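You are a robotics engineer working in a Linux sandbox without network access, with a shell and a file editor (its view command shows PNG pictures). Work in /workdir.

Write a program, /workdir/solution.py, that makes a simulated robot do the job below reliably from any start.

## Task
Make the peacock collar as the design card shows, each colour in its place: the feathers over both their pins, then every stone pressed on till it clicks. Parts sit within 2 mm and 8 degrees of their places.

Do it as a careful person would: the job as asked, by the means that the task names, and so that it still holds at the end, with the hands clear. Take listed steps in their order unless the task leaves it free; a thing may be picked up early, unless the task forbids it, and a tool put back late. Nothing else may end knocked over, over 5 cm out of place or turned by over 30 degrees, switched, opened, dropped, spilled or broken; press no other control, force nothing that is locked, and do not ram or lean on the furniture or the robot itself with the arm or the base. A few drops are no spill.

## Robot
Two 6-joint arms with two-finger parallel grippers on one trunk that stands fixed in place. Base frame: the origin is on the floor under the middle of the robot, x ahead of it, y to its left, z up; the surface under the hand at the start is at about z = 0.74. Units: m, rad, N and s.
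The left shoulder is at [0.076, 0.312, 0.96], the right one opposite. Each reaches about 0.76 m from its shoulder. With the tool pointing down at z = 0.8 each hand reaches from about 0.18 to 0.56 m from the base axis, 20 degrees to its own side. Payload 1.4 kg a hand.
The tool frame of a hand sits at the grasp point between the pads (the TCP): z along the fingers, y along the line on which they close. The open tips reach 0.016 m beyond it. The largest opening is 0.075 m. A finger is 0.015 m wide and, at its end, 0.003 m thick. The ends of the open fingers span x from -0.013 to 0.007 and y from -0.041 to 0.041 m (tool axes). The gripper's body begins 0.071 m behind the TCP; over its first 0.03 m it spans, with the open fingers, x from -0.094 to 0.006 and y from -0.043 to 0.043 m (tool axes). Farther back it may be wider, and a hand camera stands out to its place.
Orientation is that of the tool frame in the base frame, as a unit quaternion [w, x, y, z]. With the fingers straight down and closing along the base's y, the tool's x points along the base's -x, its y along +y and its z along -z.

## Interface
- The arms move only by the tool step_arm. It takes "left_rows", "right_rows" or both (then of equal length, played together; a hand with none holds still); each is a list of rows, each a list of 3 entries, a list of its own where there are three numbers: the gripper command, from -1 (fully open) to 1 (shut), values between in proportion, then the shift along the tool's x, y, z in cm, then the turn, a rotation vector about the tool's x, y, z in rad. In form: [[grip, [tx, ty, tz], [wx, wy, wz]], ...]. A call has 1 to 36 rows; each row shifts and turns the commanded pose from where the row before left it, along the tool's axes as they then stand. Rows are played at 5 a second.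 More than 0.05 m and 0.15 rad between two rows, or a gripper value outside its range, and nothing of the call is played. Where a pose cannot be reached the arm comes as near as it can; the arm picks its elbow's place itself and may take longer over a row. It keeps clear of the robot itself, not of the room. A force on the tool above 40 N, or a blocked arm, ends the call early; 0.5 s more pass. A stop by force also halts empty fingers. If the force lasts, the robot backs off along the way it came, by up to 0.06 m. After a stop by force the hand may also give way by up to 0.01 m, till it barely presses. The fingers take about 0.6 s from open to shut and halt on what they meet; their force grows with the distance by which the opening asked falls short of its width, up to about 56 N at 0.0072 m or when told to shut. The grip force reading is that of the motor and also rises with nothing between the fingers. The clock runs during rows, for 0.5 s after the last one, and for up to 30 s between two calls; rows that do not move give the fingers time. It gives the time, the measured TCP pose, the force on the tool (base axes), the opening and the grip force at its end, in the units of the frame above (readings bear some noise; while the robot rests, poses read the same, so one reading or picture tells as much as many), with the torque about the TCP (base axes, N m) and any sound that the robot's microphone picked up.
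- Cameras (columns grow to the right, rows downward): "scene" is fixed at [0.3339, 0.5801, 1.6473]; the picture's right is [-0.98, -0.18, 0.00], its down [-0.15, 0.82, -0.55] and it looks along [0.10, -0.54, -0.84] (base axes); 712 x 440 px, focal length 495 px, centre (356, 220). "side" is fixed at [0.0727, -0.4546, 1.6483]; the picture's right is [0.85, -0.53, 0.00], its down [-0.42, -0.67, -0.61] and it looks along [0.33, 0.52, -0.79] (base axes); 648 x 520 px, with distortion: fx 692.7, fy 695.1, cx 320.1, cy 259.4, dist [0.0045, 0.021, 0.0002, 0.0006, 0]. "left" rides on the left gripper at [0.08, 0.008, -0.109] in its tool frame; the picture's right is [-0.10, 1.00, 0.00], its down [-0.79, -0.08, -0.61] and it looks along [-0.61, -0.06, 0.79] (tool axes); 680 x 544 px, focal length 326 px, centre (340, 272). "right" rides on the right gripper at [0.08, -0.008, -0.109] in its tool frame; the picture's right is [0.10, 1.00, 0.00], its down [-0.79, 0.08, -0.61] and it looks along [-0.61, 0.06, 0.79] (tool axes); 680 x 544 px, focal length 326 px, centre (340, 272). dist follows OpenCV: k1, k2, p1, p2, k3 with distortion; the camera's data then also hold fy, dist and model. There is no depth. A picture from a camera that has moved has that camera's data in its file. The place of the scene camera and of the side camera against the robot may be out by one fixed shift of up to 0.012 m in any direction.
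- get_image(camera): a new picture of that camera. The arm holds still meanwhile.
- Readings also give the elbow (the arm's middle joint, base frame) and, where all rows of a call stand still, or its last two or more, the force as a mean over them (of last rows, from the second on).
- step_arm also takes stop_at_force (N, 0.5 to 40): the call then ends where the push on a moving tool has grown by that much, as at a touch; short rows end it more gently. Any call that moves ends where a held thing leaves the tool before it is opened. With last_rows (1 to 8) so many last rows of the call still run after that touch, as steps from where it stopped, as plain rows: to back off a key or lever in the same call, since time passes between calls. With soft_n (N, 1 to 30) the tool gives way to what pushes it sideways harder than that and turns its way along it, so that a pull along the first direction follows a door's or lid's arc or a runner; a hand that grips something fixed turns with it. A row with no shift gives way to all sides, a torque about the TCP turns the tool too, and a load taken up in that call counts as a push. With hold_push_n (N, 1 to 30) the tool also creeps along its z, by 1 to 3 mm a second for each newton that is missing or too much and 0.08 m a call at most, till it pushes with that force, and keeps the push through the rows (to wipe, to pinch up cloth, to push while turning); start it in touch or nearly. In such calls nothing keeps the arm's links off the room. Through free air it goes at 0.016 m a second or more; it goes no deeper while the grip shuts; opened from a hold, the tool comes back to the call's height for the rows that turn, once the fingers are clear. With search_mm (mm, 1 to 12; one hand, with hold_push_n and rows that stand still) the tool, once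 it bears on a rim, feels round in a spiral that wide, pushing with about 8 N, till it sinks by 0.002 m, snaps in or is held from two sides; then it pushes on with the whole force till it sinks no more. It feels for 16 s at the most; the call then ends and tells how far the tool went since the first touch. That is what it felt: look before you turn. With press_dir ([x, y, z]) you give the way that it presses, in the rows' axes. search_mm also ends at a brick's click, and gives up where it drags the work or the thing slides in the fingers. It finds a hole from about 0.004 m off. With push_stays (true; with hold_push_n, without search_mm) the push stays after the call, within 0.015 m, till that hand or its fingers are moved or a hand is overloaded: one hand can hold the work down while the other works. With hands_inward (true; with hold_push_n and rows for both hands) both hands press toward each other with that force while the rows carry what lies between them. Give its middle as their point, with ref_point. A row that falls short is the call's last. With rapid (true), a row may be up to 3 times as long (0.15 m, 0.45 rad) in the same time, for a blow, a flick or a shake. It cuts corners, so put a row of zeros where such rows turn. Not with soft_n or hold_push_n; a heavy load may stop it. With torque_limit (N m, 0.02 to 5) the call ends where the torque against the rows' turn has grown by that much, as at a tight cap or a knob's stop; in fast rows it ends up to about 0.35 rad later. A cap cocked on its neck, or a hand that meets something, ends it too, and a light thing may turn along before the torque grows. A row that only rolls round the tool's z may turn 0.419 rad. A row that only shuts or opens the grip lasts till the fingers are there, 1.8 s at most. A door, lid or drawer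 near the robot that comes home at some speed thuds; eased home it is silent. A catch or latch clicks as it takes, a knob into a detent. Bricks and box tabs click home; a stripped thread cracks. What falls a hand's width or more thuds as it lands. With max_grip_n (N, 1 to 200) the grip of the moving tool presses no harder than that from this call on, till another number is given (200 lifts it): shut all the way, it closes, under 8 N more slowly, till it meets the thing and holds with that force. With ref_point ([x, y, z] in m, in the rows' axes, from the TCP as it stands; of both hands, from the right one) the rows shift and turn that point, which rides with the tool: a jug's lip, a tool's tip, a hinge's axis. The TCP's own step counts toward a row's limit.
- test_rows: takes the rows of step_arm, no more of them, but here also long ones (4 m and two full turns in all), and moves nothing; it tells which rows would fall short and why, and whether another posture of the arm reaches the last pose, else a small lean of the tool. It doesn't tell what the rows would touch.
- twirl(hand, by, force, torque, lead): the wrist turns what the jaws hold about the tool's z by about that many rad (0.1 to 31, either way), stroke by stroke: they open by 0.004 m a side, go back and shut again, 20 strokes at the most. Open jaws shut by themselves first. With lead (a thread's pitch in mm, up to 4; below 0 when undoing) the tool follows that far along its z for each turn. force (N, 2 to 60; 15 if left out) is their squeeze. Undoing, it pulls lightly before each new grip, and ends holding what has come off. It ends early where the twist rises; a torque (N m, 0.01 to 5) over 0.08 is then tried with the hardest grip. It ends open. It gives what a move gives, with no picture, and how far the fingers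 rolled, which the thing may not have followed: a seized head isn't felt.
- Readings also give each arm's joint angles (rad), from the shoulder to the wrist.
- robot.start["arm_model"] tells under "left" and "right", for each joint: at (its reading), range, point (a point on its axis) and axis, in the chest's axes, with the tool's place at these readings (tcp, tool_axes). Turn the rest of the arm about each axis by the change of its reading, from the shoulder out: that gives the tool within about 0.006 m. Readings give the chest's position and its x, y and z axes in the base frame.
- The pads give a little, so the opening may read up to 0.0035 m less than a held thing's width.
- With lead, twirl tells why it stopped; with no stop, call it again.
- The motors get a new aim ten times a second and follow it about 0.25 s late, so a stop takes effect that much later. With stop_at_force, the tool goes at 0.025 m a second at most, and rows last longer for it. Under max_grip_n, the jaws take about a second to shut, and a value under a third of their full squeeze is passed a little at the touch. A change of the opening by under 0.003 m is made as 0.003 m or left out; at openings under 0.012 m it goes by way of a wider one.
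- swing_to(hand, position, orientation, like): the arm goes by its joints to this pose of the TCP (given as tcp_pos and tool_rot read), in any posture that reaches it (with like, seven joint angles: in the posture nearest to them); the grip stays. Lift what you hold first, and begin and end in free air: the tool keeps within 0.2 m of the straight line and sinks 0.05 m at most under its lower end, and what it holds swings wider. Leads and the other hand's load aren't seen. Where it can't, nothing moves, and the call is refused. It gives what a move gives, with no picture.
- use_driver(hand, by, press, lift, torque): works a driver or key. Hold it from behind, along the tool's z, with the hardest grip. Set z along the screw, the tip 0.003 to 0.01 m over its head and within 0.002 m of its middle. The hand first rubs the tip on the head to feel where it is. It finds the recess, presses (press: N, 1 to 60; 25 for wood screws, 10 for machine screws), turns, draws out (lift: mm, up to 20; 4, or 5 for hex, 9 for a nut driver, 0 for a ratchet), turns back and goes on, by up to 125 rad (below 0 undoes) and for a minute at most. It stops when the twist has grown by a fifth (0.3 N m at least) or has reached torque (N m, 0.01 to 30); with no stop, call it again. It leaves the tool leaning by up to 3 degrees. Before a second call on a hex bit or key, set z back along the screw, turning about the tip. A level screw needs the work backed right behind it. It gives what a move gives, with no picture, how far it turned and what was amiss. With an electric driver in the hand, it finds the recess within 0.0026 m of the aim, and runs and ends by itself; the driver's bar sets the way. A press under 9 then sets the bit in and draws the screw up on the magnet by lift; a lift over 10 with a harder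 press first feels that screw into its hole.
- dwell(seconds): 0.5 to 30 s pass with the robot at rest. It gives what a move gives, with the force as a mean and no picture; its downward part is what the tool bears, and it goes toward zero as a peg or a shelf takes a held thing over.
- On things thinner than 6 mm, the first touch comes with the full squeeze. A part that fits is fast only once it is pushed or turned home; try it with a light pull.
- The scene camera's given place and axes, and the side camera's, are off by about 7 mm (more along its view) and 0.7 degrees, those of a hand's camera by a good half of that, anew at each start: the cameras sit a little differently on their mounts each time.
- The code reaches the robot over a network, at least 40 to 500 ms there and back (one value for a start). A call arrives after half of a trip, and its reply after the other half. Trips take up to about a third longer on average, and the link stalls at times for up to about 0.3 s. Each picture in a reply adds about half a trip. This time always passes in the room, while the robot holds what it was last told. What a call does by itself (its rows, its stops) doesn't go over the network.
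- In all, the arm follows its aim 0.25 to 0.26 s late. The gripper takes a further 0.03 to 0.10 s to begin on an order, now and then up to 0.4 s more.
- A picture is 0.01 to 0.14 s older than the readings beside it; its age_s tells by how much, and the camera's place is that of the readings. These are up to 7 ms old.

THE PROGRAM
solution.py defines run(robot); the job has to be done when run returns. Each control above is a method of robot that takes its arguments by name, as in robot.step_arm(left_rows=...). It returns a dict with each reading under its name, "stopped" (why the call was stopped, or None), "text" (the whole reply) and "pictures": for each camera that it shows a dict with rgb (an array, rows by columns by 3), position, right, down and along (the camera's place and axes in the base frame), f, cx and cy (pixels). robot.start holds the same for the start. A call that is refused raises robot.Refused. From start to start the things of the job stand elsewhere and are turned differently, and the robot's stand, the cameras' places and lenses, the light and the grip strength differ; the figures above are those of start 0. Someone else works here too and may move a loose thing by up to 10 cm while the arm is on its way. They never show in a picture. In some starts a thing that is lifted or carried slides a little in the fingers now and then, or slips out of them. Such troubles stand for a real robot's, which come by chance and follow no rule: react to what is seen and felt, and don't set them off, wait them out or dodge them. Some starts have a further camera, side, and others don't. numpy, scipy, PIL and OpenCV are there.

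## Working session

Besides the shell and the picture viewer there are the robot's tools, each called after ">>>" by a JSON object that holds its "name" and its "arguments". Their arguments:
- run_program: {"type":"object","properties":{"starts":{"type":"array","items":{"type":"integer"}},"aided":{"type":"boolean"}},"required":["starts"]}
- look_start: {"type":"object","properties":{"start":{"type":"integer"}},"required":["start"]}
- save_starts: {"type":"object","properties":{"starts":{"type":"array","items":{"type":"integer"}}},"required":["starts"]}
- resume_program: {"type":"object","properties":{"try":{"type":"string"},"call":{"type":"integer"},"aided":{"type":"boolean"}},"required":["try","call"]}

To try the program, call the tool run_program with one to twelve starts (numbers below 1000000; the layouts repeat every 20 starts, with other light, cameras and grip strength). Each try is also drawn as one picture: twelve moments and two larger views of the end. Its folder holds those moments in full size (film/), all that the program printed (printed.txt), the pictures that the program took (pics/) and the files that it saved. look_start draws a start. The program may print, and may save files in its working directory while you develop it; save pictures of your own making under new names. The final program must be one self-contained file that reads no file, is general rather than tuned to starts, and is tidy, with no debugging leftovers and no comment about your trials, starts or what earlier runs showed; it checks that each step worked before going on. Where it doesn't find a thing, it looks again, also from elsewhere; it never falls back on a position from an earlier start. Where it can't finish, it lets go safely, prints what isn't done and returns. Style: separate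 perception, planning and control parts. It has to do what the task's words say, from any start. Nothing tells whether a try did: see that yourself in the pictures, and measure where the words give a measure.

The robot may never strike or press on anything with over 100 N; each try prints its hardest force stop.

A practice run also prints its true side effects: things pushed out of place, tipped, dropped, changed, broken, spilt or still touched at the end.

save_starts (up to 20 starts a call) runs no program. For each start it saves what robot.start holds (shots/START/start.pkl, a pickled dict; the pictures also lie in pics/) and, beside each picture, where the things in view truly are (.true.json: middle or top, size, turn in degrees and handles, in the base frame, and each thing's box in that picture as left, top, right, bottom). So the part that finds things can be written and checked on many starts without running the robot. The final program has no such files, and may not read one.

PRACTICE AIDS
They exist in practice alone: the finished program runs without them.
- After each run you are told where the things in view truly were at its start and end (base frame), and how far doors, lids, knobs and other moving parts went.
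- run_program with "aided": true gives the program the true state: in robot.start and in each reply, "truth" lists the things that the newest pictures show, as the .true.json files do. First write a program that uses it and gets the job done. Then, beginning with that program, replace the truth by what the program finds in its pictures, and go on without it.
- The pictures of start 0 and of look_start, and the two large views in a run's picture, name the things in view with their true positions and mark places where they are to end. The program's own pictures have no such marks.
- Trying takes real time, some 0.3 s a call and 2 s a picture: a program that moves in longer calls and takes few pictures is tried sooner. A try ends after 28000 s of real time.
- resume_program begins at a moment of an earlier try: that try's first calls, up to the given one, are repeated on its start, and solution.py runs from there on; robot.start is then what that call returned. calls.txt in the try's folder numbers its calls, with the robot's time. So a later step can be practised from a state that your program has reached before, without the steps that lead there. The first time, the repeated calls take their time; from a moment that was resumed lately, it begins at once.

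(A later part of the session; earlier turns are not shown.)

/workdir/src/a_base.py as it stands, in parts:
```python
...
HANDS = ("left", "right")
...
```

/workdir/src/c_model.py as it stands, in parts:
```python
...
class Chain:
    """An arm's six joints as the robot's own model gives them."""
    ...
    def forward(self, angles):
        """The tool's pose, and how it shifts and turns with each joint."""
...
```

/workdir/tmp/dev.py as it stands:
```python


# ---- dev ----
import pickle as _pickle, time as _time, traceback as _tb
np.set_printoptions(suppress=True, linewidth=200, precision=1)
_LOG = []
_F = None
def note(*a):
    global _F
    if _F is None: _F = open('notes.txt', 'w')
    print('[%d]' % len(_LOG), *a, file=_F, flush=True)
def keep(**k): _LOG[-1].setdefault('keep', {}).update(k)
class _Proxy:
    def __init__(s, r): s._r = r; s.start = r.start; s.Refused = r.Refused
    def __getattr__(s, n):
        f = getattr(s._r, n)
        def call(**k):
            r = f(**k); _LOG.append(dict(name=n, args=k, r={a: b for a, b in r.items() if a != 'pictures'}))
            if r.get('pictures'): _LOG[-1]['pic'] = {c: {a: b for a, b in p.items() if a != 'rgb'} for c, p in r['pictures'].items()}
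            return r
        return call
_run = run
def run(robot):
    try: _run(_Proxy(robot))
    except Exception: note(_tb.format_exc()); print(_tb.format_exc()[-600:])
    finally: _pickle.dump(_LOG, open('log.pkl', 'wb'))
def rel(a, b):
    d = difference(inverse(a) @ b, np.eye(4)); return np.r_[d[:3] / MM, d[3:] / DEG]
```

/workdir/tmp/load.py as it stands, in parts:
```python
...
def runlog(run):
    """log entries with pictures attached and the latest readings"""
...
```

```bash
cd /workdir; cat > tmp/x.py <<'E'
exec(open('/workdir/tmp/load.py').read())
for run in ('012:4','012:2'):
  L=runlog(run);st=pickle.load(open(f"shots/{run.split(':')[1]}/start.pkl",'rb'))
  for h in HANDS[:1]:
    ch=Chain(st,h)
    for e in L:
        k=e.get('keep',{})
        if 'dq' in k and k['hand']==h and not k['touching']:
            q=np.array(e['r'][h+'_joint angles'])[Chain.JOINTS]
            print(run,h,e['n'],'trail',((k['lag']-k['dq'])*1e3).round(0),'q',q.round(1),'fk',((ch.forward(q)[0][:3,3]-e['r'][h+'_tcp_pos'])*1e3).round(1),'w',e['r'][h+'_gripper_width'],'F',e['r'][h+'_ft_force'])
E
python3 tmp/x.py | cut -c1-200
```

```text
012:4 left 1 trail [  2.   5.  16. -13.  11.   5.] q [-0.8 -0.1  2.   1.1  1.5 -0.2] fk [-0.5  0.  -0.1] w 0.075 F [0.1, -0.3, 1.1]
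012:4 left 17 trail [  3. -17.  16. -15.  11.   1.] q [0.8 0.5 1.3 1.1 1.7 0.6] fk [-0.3  0.7  0. ] w 0.075 F [1.2, -0.7, 0.5]
012:4 left 19 trail [  6.   8.  11. -10.  11.   6.] q [1.  0.6 1.4 0.8 1.9 1. ] fk [ 0.2  0.6 -0.5] w 0.075 F [0.3, 0.7, 1.2]
012:4 left 21 trail [ 6. 19.  4. -5.  9.  5.] q [ 0.8  0.8  1.2  0.9  1.5 -0.3] fk [ 0.3  0.3 -0.1] w 0.075 F [-0.1, 0.4, 0.8]
012:4 left 23 trail [ 6. 17.  7. -9. 16. 11.] q [0.9 0.9 1.1 1.  1.7 1. ] fk [-0.1  0.2 -0.5] w 0.075 F [0.3, -0.1, 0.5]
012:4 left 25 trail [ 3. 12.  9. -8.  9.  8.] q [0.3 0.3 1.7 1.  1.6 0.3] fk [ 0.1 -0.2  0.1] w 0.075 F [-0.3, -0.5, 0.4]
012:4 left 27 trail [ 10.   8.  10. -14.  11.  10.] q [ 0.4 -0.   2.   1.   1.6  0.4] fk [-0.5  0.2 -0.3] w 0.075 F [1.1, 0.8, -0.2]
012:4 left 29 trail [10. 14.  8. -7. 14. 11.] q [0.1 0.7 1.6 0.7 1.6 0.2] fk [ 0.1  0.  -0.6] w 0.0451 F [0.3, 0.8, 0.3]
012:4 left 31 trail [ 6. 17.  6. -7. 11.  8.] q [0.2 0.8 1.6 0.6 1.6 0.2] fk [0.1 0.  0.1] w 0.0451 F [0.0, 0.8, 0.9]
012:4 left 35 trail [ 7. 15.  3. -3. 14.  6.] q [ 0.7  0.8  1.5  0.8  1.5 -0.9] fk [ 0.   0.4 -0.2] w 0.0255 F [0.1, 0.3, 0.6]
012:4 left 43 trail [ 3. 18.  4. -9. 12.  6.] q [0.3 0.7 1.5 0.8 1.6 0.3] fk [ 0.1 -0.1  0.1] w 0.0444 F [-0.3, -0.2, 1.3]
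012:4 left 45 trail [  6.  11.  12. -12.  14.   7.] q [0.3 0.8 1.5 0.7 1.6 0.3] fk [0.  0.  0.2] w 0.0444 F [1.3, 1.1, 1.2]
012:4 left 49 trail [ 2. 11.  3.  2. 12.  2.] q [ 0.8  0.7  1.6  0.7  1.5 -0.4] fk [-0.1 -0.  -0.3] w 0.0255 F [0.0, 0.2, -0.1]
012:4 left 57 trail [ 6. 11. 10. -7. 18.  8.] q [0.  0.7 1.6 0.7 1.6 0.1] fk [-0.2  0.3  0.2] w 0.0447 F [-0.1, -0.7, 0.4]
012:4 left 59 trail [ 7.  8.  9. -6. 14.  8.] q [0.  0.7 1.7 0.6 1.6 0.1] fk [ 0.2  0.2 -0.4] w 0.0447 F [-1.0, -0.1, 0.1]
012:4 left 61 trail [ 8. 14.  2. -0. 10. 10.] q [0.  0.7 1.7 0.6 1.6 0.1] fk [-0.4  0.2 -0.5] w 0.0447 F [-0.2, 0.2, 1.0]
012:4 left 65 trail [ 6. 16. -4.  5. 11.  5.] q [0.8 0.7 1.7 0.7 1.6 0. ] fk [0.3 0.6 0.2] w 0.0255 F [1.2, 0.1, -0.2]
012:4 left 73 trail [ 3. 11.  7. -1.  9.  2.] q [0.4 0.8 1.4 0.8 1.6 0.4] fk [0.2 0.2 0.1] w 0.0444 F [0.3, -0.9, 0.5]
012:4 left 75 trail [ 4. 17.  1.  0. 11.  7.] q [0.4 0.9 1.4 0.7 1.6 0.4] fk [0.5 0.3 0.1] w 0.0444 F [-0.7, 0.5, 0.2]
012:4 left 79 trail [ 8. 14.  2. -2. 14. 12.] q [0.9 0.7 1.6 0.7 1.6 0.5] fk [-0.2  0.  -0.2] w 0.0255 F [-0.9, 0.3, 0.8]
012:4 left 87 trail [-1. 11.  1. -0.  6.  4.] q [-0.8 -0.1  2.   1.1  1.6 -0.2] fk [0.1 0.4 0.5] w 0.0746 F [-0.3, 0.6, 0.4]
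012:4 left 270 trail [ 5.  5.  6.  1. 11. 10.] q [ 0.2  0.4  2.   0.6  1.6 -0. ] fk [ 0.2  0.3 -0.3] w 0.0345 F [0.1, -0.4, 0.0]
012:4 left 272 trail [4. 5. 3. 3. 8. 9.] q [0.2 0.5 2.1 0.4 1.6 0. ] fk [-0.5  0.1 -0.4] w 0.0345 F [-0.7, 0.3, 0.7]
012:4 left 274 trail [ 8.  5.  3.  2. 13. 14.] q [ 0.2  0.5  2.1  0.4  1.6 -0. ] fk [-0.  -0.  -0.1] w 0.0345 F [0.2, 0.3, 0.5]
012:4 left 276 trail [ 6.  6.  2.  4. 11.  9.] q [0.2 0.5 2.1 0.4 1.6 0. ] fk [-0.   0.5 -0.3] w 0.0345 F [0.7, -0.7, 0.1]
012:4 left 280 trail [ 7. 12.  0. -1. 10.  7.] q [0.7 0.8 1.4 0.8 1.6 0. ] fk [-0.1  0.2 -0.4] w 0.0147 F [0.7, 1.0, 0.8]
012:4 left 291 trail [ 6. 10. -4.  8.  9.  8.] q [0.5 0.5 1.9 0.6 1.6 0. ] fk [-0.   0.  -0.3] w 0.0339 F [-0.3, -0.3, 0.3]
012:4 left 293 trail [ 7. 11. -5.  7. 11. 13.] q [0.5 0.6 1.9 0.5 1.6 0. ] fk [-0.2  0.5 -0.2] w 0.0339 F [0.1, -0.7, 0.8]
012:4 left 297 trail [10. 13. -5.  6. 13. 11.] q [0.7 0.7 1.6 0.7 1.6 0. ] fk [-0.3  0.7 -0.5] w 0.015 F [0.2, 0.7, -0.3]
012:4 left 310 trail [ 9.  3.  3.  0. 10. 13.] q [0.3 0.3 2.3 0.5 1.6 0. ] fk [-0.1 -0.1 -0.3] w 0.0341 F [0.3, -0.4, 0.8]
012:4 left 312 trail [10. -1.  2. 10. 12. 12.] q [0.3 0.4 2.3 0.3 1.6 0. ] fk [ 0.3 -0.2 -0.2] w 0.0341 F [0.0, 0.2, 0.6]
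012:4 left 314 trail [13.  3. -1.  7. 13. 13.] q [0.3 0.4 2.3 0.4 1.6 0. ] fk [ 0.1  0.4 -0.1] w 0.0341 F [-0.8, 0.2, -0.1]
012:4 left 316 trail [ 8.  1. -0.  8. 11.  8.] q [0.3 0.4 2.3 0.3 1.6 0. ] fk [-0.6  0.5 -0.4] w 0.0341 F [0.5, 0.2, 0.6]
012:4 left 318 trail [15. -1.  5.  7. 15. 15.] q [ 0.3  0.4  2.3  0.3  1.6 -0. ] fk [ 0.5  0.5 -0.1] w 0.0341 F [0.3, 0.1, -0.6]
012:4 left 322 trail [ 5. 13. -7.  4. 11.  3.] q [0.9 0.7 1.7 0.7 1.6 0. ] fk [-0.2  0.7 -0.1] w 0.015 F [-0.3, 0.5, 0.3]
012:4 left 346 trail [10.  6. -3.  7. 13. 11.] q [0.6 0.4 2.1 0.5 1.6 0. ] fk [-0.1 -0.2 -0.2] w 0.0341 F [-0.4, -0.5, 0.1]
012:4 left 348 trail [13.  2.  0. 10. 17. 14.] q [0.6 0.5 2.1 0.4 1.6 0. ] fk [ 0.   0.1 -0. ] w 0.0341 F [0.4, 0.6, 0.0]
012:4 left 350 trail [14. -3. 14. -1. 18. 17.] q [ 0.6  0.5  2.1  0.4  1.6 -0. ] fk [-0.1 -0.  -0.1] w 0.0341 F [0.9, 1.0, 0.5]
012:4 left 352 trail [12. -2.  0. 13. 15. 14.] q [0.6 0.5 2.1 0.4 1.6 0. ] fk [-0.3  0.6 -0.5] w 0.0341 F [0.3, 0.8, 1.7]
012:4 left 354 trail [12. -1.  5.  3. 17. 14.] q [0.6 0.5 2.1 0.4 1.6 0. ] fk [-0.   0.1 -0.2] w 0.0341 F [0.7, 0.0, 0.1]
012:4 left 358 trail [ 9.  5.  4.  4. 12. 10.] q [0.9 0.7 1.6 0.7 1.6 0. ] fk [-0.   0.5 -0.3] w 0.0152 F [0.3, -0.8, 1.1]
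012:4 left 368 trail [14.  1.  2.  6. 16. 17.] q [ 0.4  0.5  1.9  0.6  1.6 -0. ] fk [-0.5  0.1 -0.3] w 0.0341 F [0.6, 0.4, 0.9]
012:4 left 370 trail [14.  3.  2.  6. 15. 18.] q [ 0.4  0.5  2.   0.5  1.6 -0. ] fk [-0.1  0.6 -0.3] w 0.0341 F [0.6, -0.1, 1.6]
012:4 left 374 trail [10.  9.  1.  8. 13. 12.] q [1.  0.8 1.4 0.8 1.6 0. ] fk [-0.   0.2 -0.3] w 0.015 F [0.0, -0.2, 0.3]
012:4 left 384 trail [16. -7.  7. 10. 14. 18.] q [ 0.1  0.3  2.2  0.4  1.6 -0. ] fk [-0.5  0.4 -0.3] w 0.0339 F [-0.5, 0.3, 0.9]
012:4 left 386 trail [ 19. -12.  15.  -1.  18.  20.] q [ 0.1  0.4  2.3  0.3  1.6 -0. ] fk [-0.2  0.  -0.4] w 0.0339 F [-0.2, 0.6, 0.2]
012:4 left 388 trail [12. -6.  9.  9. 15. 14.] q [0.1 0.4 2.3 0.3 1.6 0. ] fk [ 0.3 -0.1 -0.2] w 0.0339 F [-0.4, -0.4, 1.2]
012:4 left 392 trail [13. 11. -2.  7. 17. 14.] q [0.7 1.  1.  0.9 1.6 0. ] fk [-0.5 -0.4  0.2] w 0.0152 F [0.7, 0.8, 0.0]
012:4 left 399 trail [ 12.  23. -23.  18.  14.  12.] q [0.7 1.2 0.8 1.1 1.6 0. ] fk [-0.4  0.5 -0. ] w 0.0152 F [0.1, 0.5, 1.2]
012:4 left 409 trail [11.  5. -7. 11. 14. 16.] q [0.9 0.8 1.1 1.1 1.7 0.9] fk [-0.1 -0.2 -0. ] w 0.075 F [-0.1, 0.3, 0.5]
012:4 left 411 trail [14. 12. -7.  7. 13. 12.] q [0.9 0.7 1.2 1.  1.6 0.4] fk [-0.5  0.1 -0. ] w 0.075 F [-1.3, 0.2, 0.8]
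012:4 left 413 trail [ 4. -3. -1. 12. 12.  8.] q [-0.8 -0.1  2.   1.1  1.5 -0.2] fk [-0.1  0.  -0.1] w 0.075 F [-0.1, -0.1, 0.7]
012:2 left 1 trail [-3.  7.  6. -7.  7.  2.] q [-0.8 -0.1  2.   1.1  1.6 -0.2] fk [0.3 0.  0. ] w 0.075 F [-0.8, 0.1, 0.1]
012:2 left 17 trail [  5. -18.  24. -20.   8.   5.] q [0.8 0.5 1.3 1.1 1.7 0.6] fk [0.4 0.1 0.1] w 0.075 F [1.2, -2.2, 0.8]
012:2 left 19 trail [  6.  12.  16. -16.   9.   6.] q [0.8 0.7 1.3 0.8 1.9 0.8] fk [ 0.3  0.5 -0.2] w 0.075 F [1.1, -0.4, 0.9]
012:2 left 21 trail [  5.  16.   8. -10.   6.   3.] q [ 0.6  0.8  1.2  0.9  1.4 -0.5] fk [ 0.2  0.2 -0.2] w 0.075 F [-0.1, 0.1, 1.0]
012:2 left 23 trail [  5.   9.  20. -17.   8.   8.] q [0.7 0.9 1.  0.9 1.8 0.8] fk [ 0.3  0.2 -0.6] w 0.075 F [0.3, -0.6, 1.1]
012:2 left 25 trail [  9. -16.   7. -12.  10.   7.] q [0.2 0.6 1.2 1.1 1.6 0.1] fk [0.3 0.4 0.1] w 0.075 F [0.7, -0.5, -0.1]
012:2 left 27 trail [ 3. 12.  5. -6. 10.  6.] q [0.2 0.2 1.7 1.  1.6 0.1] fk [-0.1 -0.3 -0.4] w 0.075 F [0.4, 0.9, -0.1]
012:2 left 29 trail [  5.  16.  10. -10.   8.  11.] q [-0.   1.   1.   0.9  1.6 -0. ] fk [-0.   0.1 -0.2] w 0.045 F [0.5, 0.8, 0.5]
012:2 left 31 trail [  4.  15.  12. -16.   9.   8.] q [-0.   1.   1.1  0.9  1.6 -0. ] fk [ 0.3 -0.3 -0.1] w 0.045 F [-1.2, -0.4, -0.1]
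012:2 left 35 trail [  2.  14.  11. -13.   7.   4.] q [ 0.5  1.   1.1  0.9  1.5 -1.1] fk [-0.2 -0.1 -0.6] w 0.0256 F [0.1, 0.4, 0.7]
012:2 left 43 trail [ 2. 14.  7. -9.  9.  6.] q [0.1 1.  1.  1.  1.6 0.1] fk [ 0.4 -0.2  0.4] w 0.0446 F [1.6, -0.4, -0.2]
012:2 left 45 trail [  3.  15.   9. -13.   8.   5.] q [0.1 1.1 1.  0.9 1.6 0.1] fk [-0.2 -0.4 -0. ] w 0.0446 F [-0.8, 0.1, 1.2]
012:2 left 49 trail [  7.  12.  18. -18.   9.   7.] q [ 0.6  0.9  1.3  0.8  1.5 -0.7] fk [0.5 0.1 0.3] w 0.0256 F [-0.6, 0.9, 1.1]
012:2 left 59 trail [ 5. 17.  4. -5.  7.  6.] q [-0.1  1.   1.   0.9  1.6 -0.1] fk [-0.1  0.6 -0.5] w 0.0446 F [-0.1, 1.1, 0.1]
012:2 left 61 trail [  3.  14.  10. -12.   8.   7.] q [-0.1  1.1  1.1  0.9  1.6 -0.1] fk [ 0.3 -0.2  0. ] w 0.0446 F [0.0, 0.1, 0.9]
012:2 left 65 trail [  5.   8.  18. -16.   5.   2.] q [ 0.6  0.8  1.4  0.7  1.6 -0.2] fk [-0.  -0.1 -0.2] w 0.0257 F [0.3, 0.2, 0.3]
012:2 left 73 trail [  7.  11.  12. -12.  14.   9.] q [0.2 1.  1.  0.9 1.6 0.2] fk [ 0.2  0.4 -0.2] w 0.0448 F [1.0, 0.5, 0.1]
012:2 left 75 trail [  6.  12.  15. -12.  10.   8.] q [0.2 1.  1.1 0.8 1.6 0.2] fk [ 0.2 -0.1  0.2] w 0.0448 F [-1.0, 0.8, 0.7]
012:2 left 79 trail [ 7. 17.  4. -5.  9.  9.] q [0.7 0.8 1.5 0.7 1.6 0.2] fk [0.6 0.  0.2] w 0.0256 F [-0.1, -0.6, 0.5]
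012:2 left 89 trail [  5.   7.  10. -13.   8.  10.] q [-0.8 -0.1  2.   1.1  1.6 -0.3] fk [-0.2  0.3 -0.4] w 0.0746 F [0.0, 0.2, 0.8]
012:2 left 266 trail [ 6. 15.  2. -7. 11.  4.] q [ 0.   0.7  1.6  0.7  1.6 -0.1] fk [-0.4  0.5 -0.5] w 0.0346 F [0.1, 0.1, 0.7]
012:2 left 268 trail [  7.  11.  15. -19.  11.   7.] q [ 0.   0.7  1.7  0.6  1.6 -0.1] fk [ 0.5 -0.1  0.4] w 0.0346 F [0.6, 0.4, 0.6]
012:2 left 270 trail [  7.   9.   9. -14.   7.   5.] q [ 0.   0.7  1.7  0.6  1.6 -0.1] fk [-0.4 -0.1 -0.7] w 0.0346 F [0.2, -0.7, 0.5]
012:2 left 274 trail [  7.  14.  10. -13.  10.  10.] q [ 0.5  1.   1.   1.   1.6 -0.1] fk [ 0.2  0.5 -0.2] w 0.0154 F [-0.2, 0.0, 0.8]
012:2 left 285 trail [  6.  16.  10. -14.   7.   5.] q [ 0.2  0.7  1.6  0.7  1.6 -0.1] fk [0.5 0.4 0.1] w 0.0343 F [-1.7, 0.6, 0.0]
012:2 left 287 trail [  5.  15.   6. -10.   8.   6.] q [ 0.2  0.8  1.6  0.6  1.6 -0.1] fk [0.2 0.5 0. ] w 0.0343 F [-1.1, 0.7, -0.3]
012:2 left 291 trail [  8.  11.  11. -11.  10.   9.] q [ 0.5  0.9  1.3  0.8  1.6 -0.1] fk [ 0.3  0.3 -0.2] w 0.0149 F [0.4, 0.2, 0.2]
012:2 left 302 trail [  7.   9.  11. -14.   7.  11.] q [ 0.   0.5  2.   0.6  1.6 -0.1] fk [ 0.3  0.5 -0.5] w 0.0338 F [-1.2, 0.9, 1.0]
012:2 left 304 trail [  8.  12.  12. -16.  13.  10.] q [ 0.3  0.5  1.9  0.6  1.6 -0.1] fk [-0.1 -0.1 -0.2] w 0.0338 F [-1.0, -0.2, 0.4]
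012:2 left 306 trail [  8.  17.   8. -11.  10.  10.] q [ 0.3  0.6  1.9  0.5  1.6 -0.1] fk [0.3 0.4 0. ] w 0.0338 F [-0.5, 0.2, 0.7]
012:2 left 308 trail [  5.  16.  10. -17.   8.   3.] q [ 0.3  0.6  1.9  0.5  1.6 -0.1] fk [-0.  0.  0.] w 0.0338 F [-0.4, 0.7, 0.8]
012:2 left 310 trail [ 6. 17.  2. -6. 10.  7.] q [ 0.3  0.6  1.9  0.5  1.6 -0.1] fk [ 0.2  0.1 -0.4] w 0.0338 F [0.0, 0.2, 1.6]
012:2 left 314 trail [ 5. 17.  5. -7. 10.  7.] q [ 0.7  0.8  1.4  0.8  1.6 -0.1] fk [ 0.3 -0.1 -0.3] w 0.015 F [-0.4, 0.4, 0.1]
012:2 left 325 trail [  6.  16.   9. -14.  11.   7.] q [ 0.   0.5  1.9  0.6  1.6 -0.1] fk [0.3 0.2 0.2] w 0.034 F [-0.5, 0.5, 1.1]
012:2 left 327 trail [  7.  19.   5. -16.  11.   7.] q [ 0.   0.6  2.   0.5  1.6 -0.1] fk [0.3 0.4 0.2] w 0.034 F [-0.5, -0.2, 0.4]
012:2 left 331 trail [  4.  12.  15. -14.  11.   4.] q [ 0.6  0.8  1.4  0.8  1.6 -0.1] fk [0.7 0.5 0.1] w 0.0152 F [0.6, 0.3, 0.4]
012:2 left 342 trail [  8.  14.  12. -14.  10.  11.] q [ 0.1  0.7  1.6  0.7  1.6 -0.1] fk [-0.   0.5  0. ] w 0.0342 F [0.2, -0.2, 0.7]
012:2 left 344 trail [ 5. 19.  2. -4. 10. 10.] q [ 0.1  0.7  1.7  0.6  1.6 -0.1] fk [ 0.1  0.5 -0.3] w 0.0342 F [0.9, -0.1, 1.0]
012:2 left 348 trail [  4.  13.  11. -13.   8.   7.] q [ 0.8  0.9  1.2  0.9  1.6 -0.1] fk [ 0.1  0.1 -0.4] w 0.0151 F [0.0, -0.1, 0.5]
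012:2 left 359 trail [  4.  17.   6. -10.   8.   4.] q [-0.1  0.4  2.   0.3  1.6 -0.1] fk [0.1 0.3 0.4] w 0.0341 F [0.4, 0.3, 0.6]
012:2 left 361 trail [  3.  -8.   2. -11.  10.   9.] q [0.2 0.5 1.3 1.1 1.6 0.1] fk [-0.1 -0.3 -0.3] w 0.0341 F [1.2, 0.1, 0.4]
012:2 left 363 trail [  3.  17.   4. -11.  13.   6.] q [0.2 0.2 1.7 1.  1.6 0.1] fk [ 0.  -0.3 -0.2] w 0.0341 F [0.0, 0.0, 1.1]
012:2 left 365 trail [  3.   5.  24. -23.   7.   5.] q [0.8 0.6 1.2 0.9 1.9 0.7] fk [0.1 0.2 0.3] w 0.0341 F [0.5, -0.4, 0.2]
012:2 left 367 trail [  8.  18.   4. -11.  12.  11.] q [-0.8 -0.1  2.   1.1  1.6 -0.3] fk [ 0.   0.1 -0.1] w 0.075 F [-0.1, 0.4, 0.9]
012:2 left 377 trail [  6.  11.  14. -16.  10.   7.] q [-0.1  0.4  2.   0.3  1.6 -0.1] fk [ 0.1  0.3 -0. ] w 0.0343 F [1.2, 0.1, 0.7]
012:2 left 379 trail [  4. -12.   9. -13.  10.   6.] q [0.2 0.6 1.2 1.1 1.6 0.1] fk [ 0.2  0.2 -0.4] w 0.0343 F [1.6, 0.3, 0.8]
012:2 left 381 trail [  4.  18.   4. -10.  11.   8.] q [0.2 0.2 1.7 1.  1.6 0.1] fk [0.1 0.2 0.1] w 0.0343 F [0.2, -0.5, 1.0]
012:2 left 383 trail [  2.  21.   5. -10.   7.   3.] q [0.8 0.6 1.2 0.9 1.9 0.7] fk [-0.  -0.1  0.4] w 0.0343 F [0.3, 1.5, -0.3]
012:2 left 385 trail [  5.  12.   9. -13.  10.   7.] q [-0.8 -0.1  2.   1.1  1.6 -0.2] fk [0.1 0.  0.1] w 0.075 F [0.3, 1.2, 0.1]
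012:2 left 393 trail [ 4. 16.  5. -9.  7.  5.] q [-0.1  0.4  2.   0.3  1.6 -0.1] fk [ 0.2 -0.2  0.1] w 0.0335 F [-0.4, 0.6, 1.0]
012:2 left 395 trail [ 6. -5. -3. -5. 10. 11.] q [0.2 0.5 1.3 1.1 1.6 0.1] fk [-0.3  0.  -0.3] w 0.0335 F [1.0, 0.1, 0.9]
012:2 left 397 trail [  4.  10.  14. -13.  13.   9.] q [0.2 0.2 1.7 1.  1.6 0.1] fk [ 0.3 -0.4 -0.3] w 0.0335 F [0.0, 0.8, 0.5]
012:2 left 399 trail [ 3. 17.  1. -8. 10. 11.] q [0.8 0.6 1.2 0.9 1.9 0.7] fk [-0.4  0.  -0.3] w 0.0335 F [-0.1, 0.4, -0.3]
012:2 left 401 trail [ 4.  9.  9. -9. 14.  8.] q [-0.8 -0.   2.   1.1  1.6 -0.3] fk [0.4 0.5 0.1] w 0.075 F [-0.5, -0.2, 0.8]
012:2 left 409 trail [  1.  18.   7. -10.   5.   7.] q [-0.1  0.4  2.   0.3  1.6 -0.1] fk [ 0.4 -0.1  0.1] w 0.0341 F [-0.3, 0.2, 0.6]
012:2 left 411 trail [  4.  -7.  10. -14.   9.   6.] q [0.2 0.6 1.2 1.1 1.6 0.1] fk [0.3 0.3 0.4] w 0.0341 F [1.1, -0.1, -0.2]
012:2 left 413 trail [  2.  13.  14. -14.   8.   9.] q [0.2 0.2 1.7 1.  1.6 0.1] fk [ 0.5 -0.3  0.7] w 0.0341 F [-0.6, 0.6, 0.5]
012:2 left 415 trail [  6.  12.  16. -17.  12.  13.] q [0.8 0.6 1.2 0.9 1.9 0.7] fk [ 0.   0.  -0.2] w 0.0341 F [-0.2, 0.0, 1.0]
012:2 left 417 trail [ -1.  14.   5. -16.  11.   4.] q [-0.8 -0.1  2.   1.1  1.6 -0.2] fk [-0.3 -0.  -0.6] w 0.0749 F [-0.3, -0.3, 0.2]
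012:2 left 425 trail [ -3.  10.  15. -16.   5.  -0.] q [-0.1  0.4  2.   0.3  1.6 -0.1] fk [ 0.1 -0.  -0.2] w 0.0341 F [0.4, 0.3, 0.1]
012:2 left 427 trail [  5.  16.  16. -14.   6.  10.] q [0.7 0.8 1.1 1.  1.8 0.7] fk [ 0.2 -0.  -0.2] w 0.075 F [0.0, -0.7, 1.0]
012:2 left 429 trail [  3.   9.  14. -15.  10.   8.] q [-0.8 -0.   2.   1.1  1.6 -0.3] fk [-0.1  0.1  0. ] w 0.075 F [0.4, 0.8, 0.8]
```

```bash
cd /workdir; ls; wc -l src/*.py; cat build.sh; cat src/a_base.py
```

```text
build.sh
pics
runs
shots
solution.py
src
start0
tmp
  129 src/a_base.py
  484 src/b_see.py
  126 src/c_model.py
  105 src/d_plan.py
  201 src/e_control.py
  418 src/f_job.py
 1463 total
#!/bin/bash
# build.sh [final | experiment file]
cd /workdir
if [ "$1" = final ]; then cat src/[a-f]_*.py | grep -v '# dev$' > solution.py
elif [ -n "$1" ]; then cat src/[a-e]_*.py $1 tmp/dev.py > solution.py
else cat src/[a-f]_*.py tmp/dev.py > solution.py; fi
python3 -m py_compile solution.py; rm -rf __pycache__
"""Assembles the peacock collar: reads the design card, lays the feathers over their pins
and presses the stones on.

The arms' readings are too rough for pins of 4 mm, so every part is placed by sight: the hand
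camera measures the collar and the held part in the same picture, and the arm is corrected
until they line up.

Parts of this file: geometry, perception, planning, control, the job.
"""
import copy
import itertools
from dataclasses import dataclass, replace

import cv2
import numpy as np
from scipy.linalg import block_diag
from scipy.ndimage import gaussian_filter1d, map_coordinates
from scipy.optimize import linear_sum_assignment
from scipy.spatial.transform import Rotation

MM = 1e-3
DEG = np.pi / 180
HANDS = ("left", "right")


# ======================================================================================
# Geometry: rigid motions as 4x4 matrices, and the shapes of the kit
# ======================================================================================

def rotation(vector):
    return cv2.Rodrigues(np.array(vector, float))[0]


def rotation_vector(matrix):
    """Axis times angle; stays exact for tiny angles."""
    v = 0.5 * np.array([matrix[2, 1] - matrix[1, 2], matrix[0, 2] - matrix[2, 0],
                        matrix[1, 0] - matrix[0, 1]])
    sine, cosine = np.linalg.norm(v), 0.5 * (np.trace(matrix[:3, :3]) - 1)
    if cosine < 0:
        return cv2.Rodrigues(np.ascontiguousarray(matrix[:3, :3]))[0].ravel()
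    return v * (np.arctan2(sine, cosine) / sine if sine > 1e-12 else 1.0)


def pose(position=(0, 0, 0), turn=(0, 0, 0)):
    """A frame from a position and a rotation vector or matrix."""
    frame = np.eye(4)
    frame[:3, :3] = turn if np.ndim(turn) == 2 else rotation(turn)
    frame[:3, 3] = position
    return frame


def level_pose(position, yaw):
    return pose(position, (0, 0, yaw))


def inverse(frame):
    return pose(-frame[:3, :3].T @ frame[:3, 3], frame[:3, :3].T)


def apply(frame, points):
    return np.asarray(points) @ frame[:3, :3].T + frame[:3, 3]


def shifted(frame, by):
    return pose(frame[:3, 3] + by, frame[:3, :3])


def difference(target, frame):
    """Shift and turn from frame to target, in the axes in which both are given."""
    return np.r_[target[:3, 3] - frame[:3, 3], rotation_vector(target[:3, :3] @ frame[:3, :3].T)]


def yaw_of(frame):
    return np.arctan2(frame[1, 0], frame[0, 0])


def tilt_of(frame):
    return np.arccos(np.clip(frame[2, 2], -1, 1))


def wrap(angle):
    return (angle + np.pi) % (2 * np.pi) - np.pi


def unit(vectors):
    return vectors / np.maximum(np.linalg.norm(vectors, axis=-1, keepdims=True), 1e-12)


def spokes(angles):
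    """Level unit vectors at these angles."""
    angles = np.asarray(angles, float)
    return np.stack([np.cos(angles), np.sin(angles), np.zeros_like(angles)], -1)


def nearest_rotation(matrix):
    u, _, vt = np.linalg.svd(matrix)
    return u @ vt


UP = np.array([0.0, 0.0, 1.0])

# Heights in the base frame.
TABLE_Z, REST_Z, COLLAR_Z = 0.740, 0.755, 0.7586

# Collar: origin in the middle of the band on its top face, x toward its opening.
BAND_INNER, BAND_OUTER, RAY_END = 60 * MM, 73 * MM, 116.9 * MM
PIN_RADIUS, STUD_RADIUS, BAND_STUD_RADIUS = 74 * MM, 108 * MM, 66.5 * MM
STUD_HEIGHT, PIN_HEIGHT, BAND_STUD_HEIGHT = 11 * MM, 6 * MM, 5 * MM
RAY_ANGLES = np.pi + np.array([-90, -68, -46, -24, 0, 24, 46, 68, 90]) * DEG
BAND_STUD_ANGLES = np.pi + np.array([-122, 122]) * DEG

# Feather: origin under the hole in its eye, x toward the hole in its narrow end.
FEATHER_HEIGHT, HOLE_SPACING, HOLE_RADIUS = 6 * MM, 34 * MM, 2.4 * MM
EYE_OVALS = {  # middle (x) and half axes of the gold oval on the small and the large feather
    False: np.array([-0.42, 12.44, 9.97]) * MM, True: np.array([-0.55, 12.33, 9.80]) * MM}
FEATHER_EDGES = {  # (x, half width) along the small and the large feather
    False: np.array([(41.5, 0), (40.5, 3.2), (38, 5.4), (34, 6.4), (12.4, 11.2), (3, 13.0),
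                     (-2.6, 13.4), (-8.9, 11.8), (-14, 8.2), (-23.5, 0)]) * MM,
    True: np.array([(41.5, 0), (40.5, 3.2), (38, 5.4), (34, 6.6), (11.5, 14.5), (4, 16.4),
                    (-2.5, 17.0), (-13.5, 15.0), (-21, 11.2), (-36.5, 0)]) * MM}
FEATHER_WAIST = -2.5 * MM  # where it is widest

# Stone: origin in the middle of its underside.
STONE_RADIUS, BEZEL_HEIGHT, GEM_RADIUS, STONE_HEIGHT = 8 * MM, 6.8 * MM, 7.2 * MM, 10.25 * MM

# Gripper: a finger's far edge as (x, z) and its thickness as (thickness, z), in the tool frame.
FULL_OPENING, FINGER_FRONT, FINGER_END = 75 * MM, 7 * MM, 16 * MM
FINGER_EDGE = np.array([(-3.9, 16), (-15.2, 4), (-24.4, -10), (-34.2, -25), (-56, -58)]) * MM
FINGER_BACK = np.array([(2.6, 16), (4.6, 5), (6.2, -5), (8.9, -15), (15.3, -30), (26, -58)]) * MM
```

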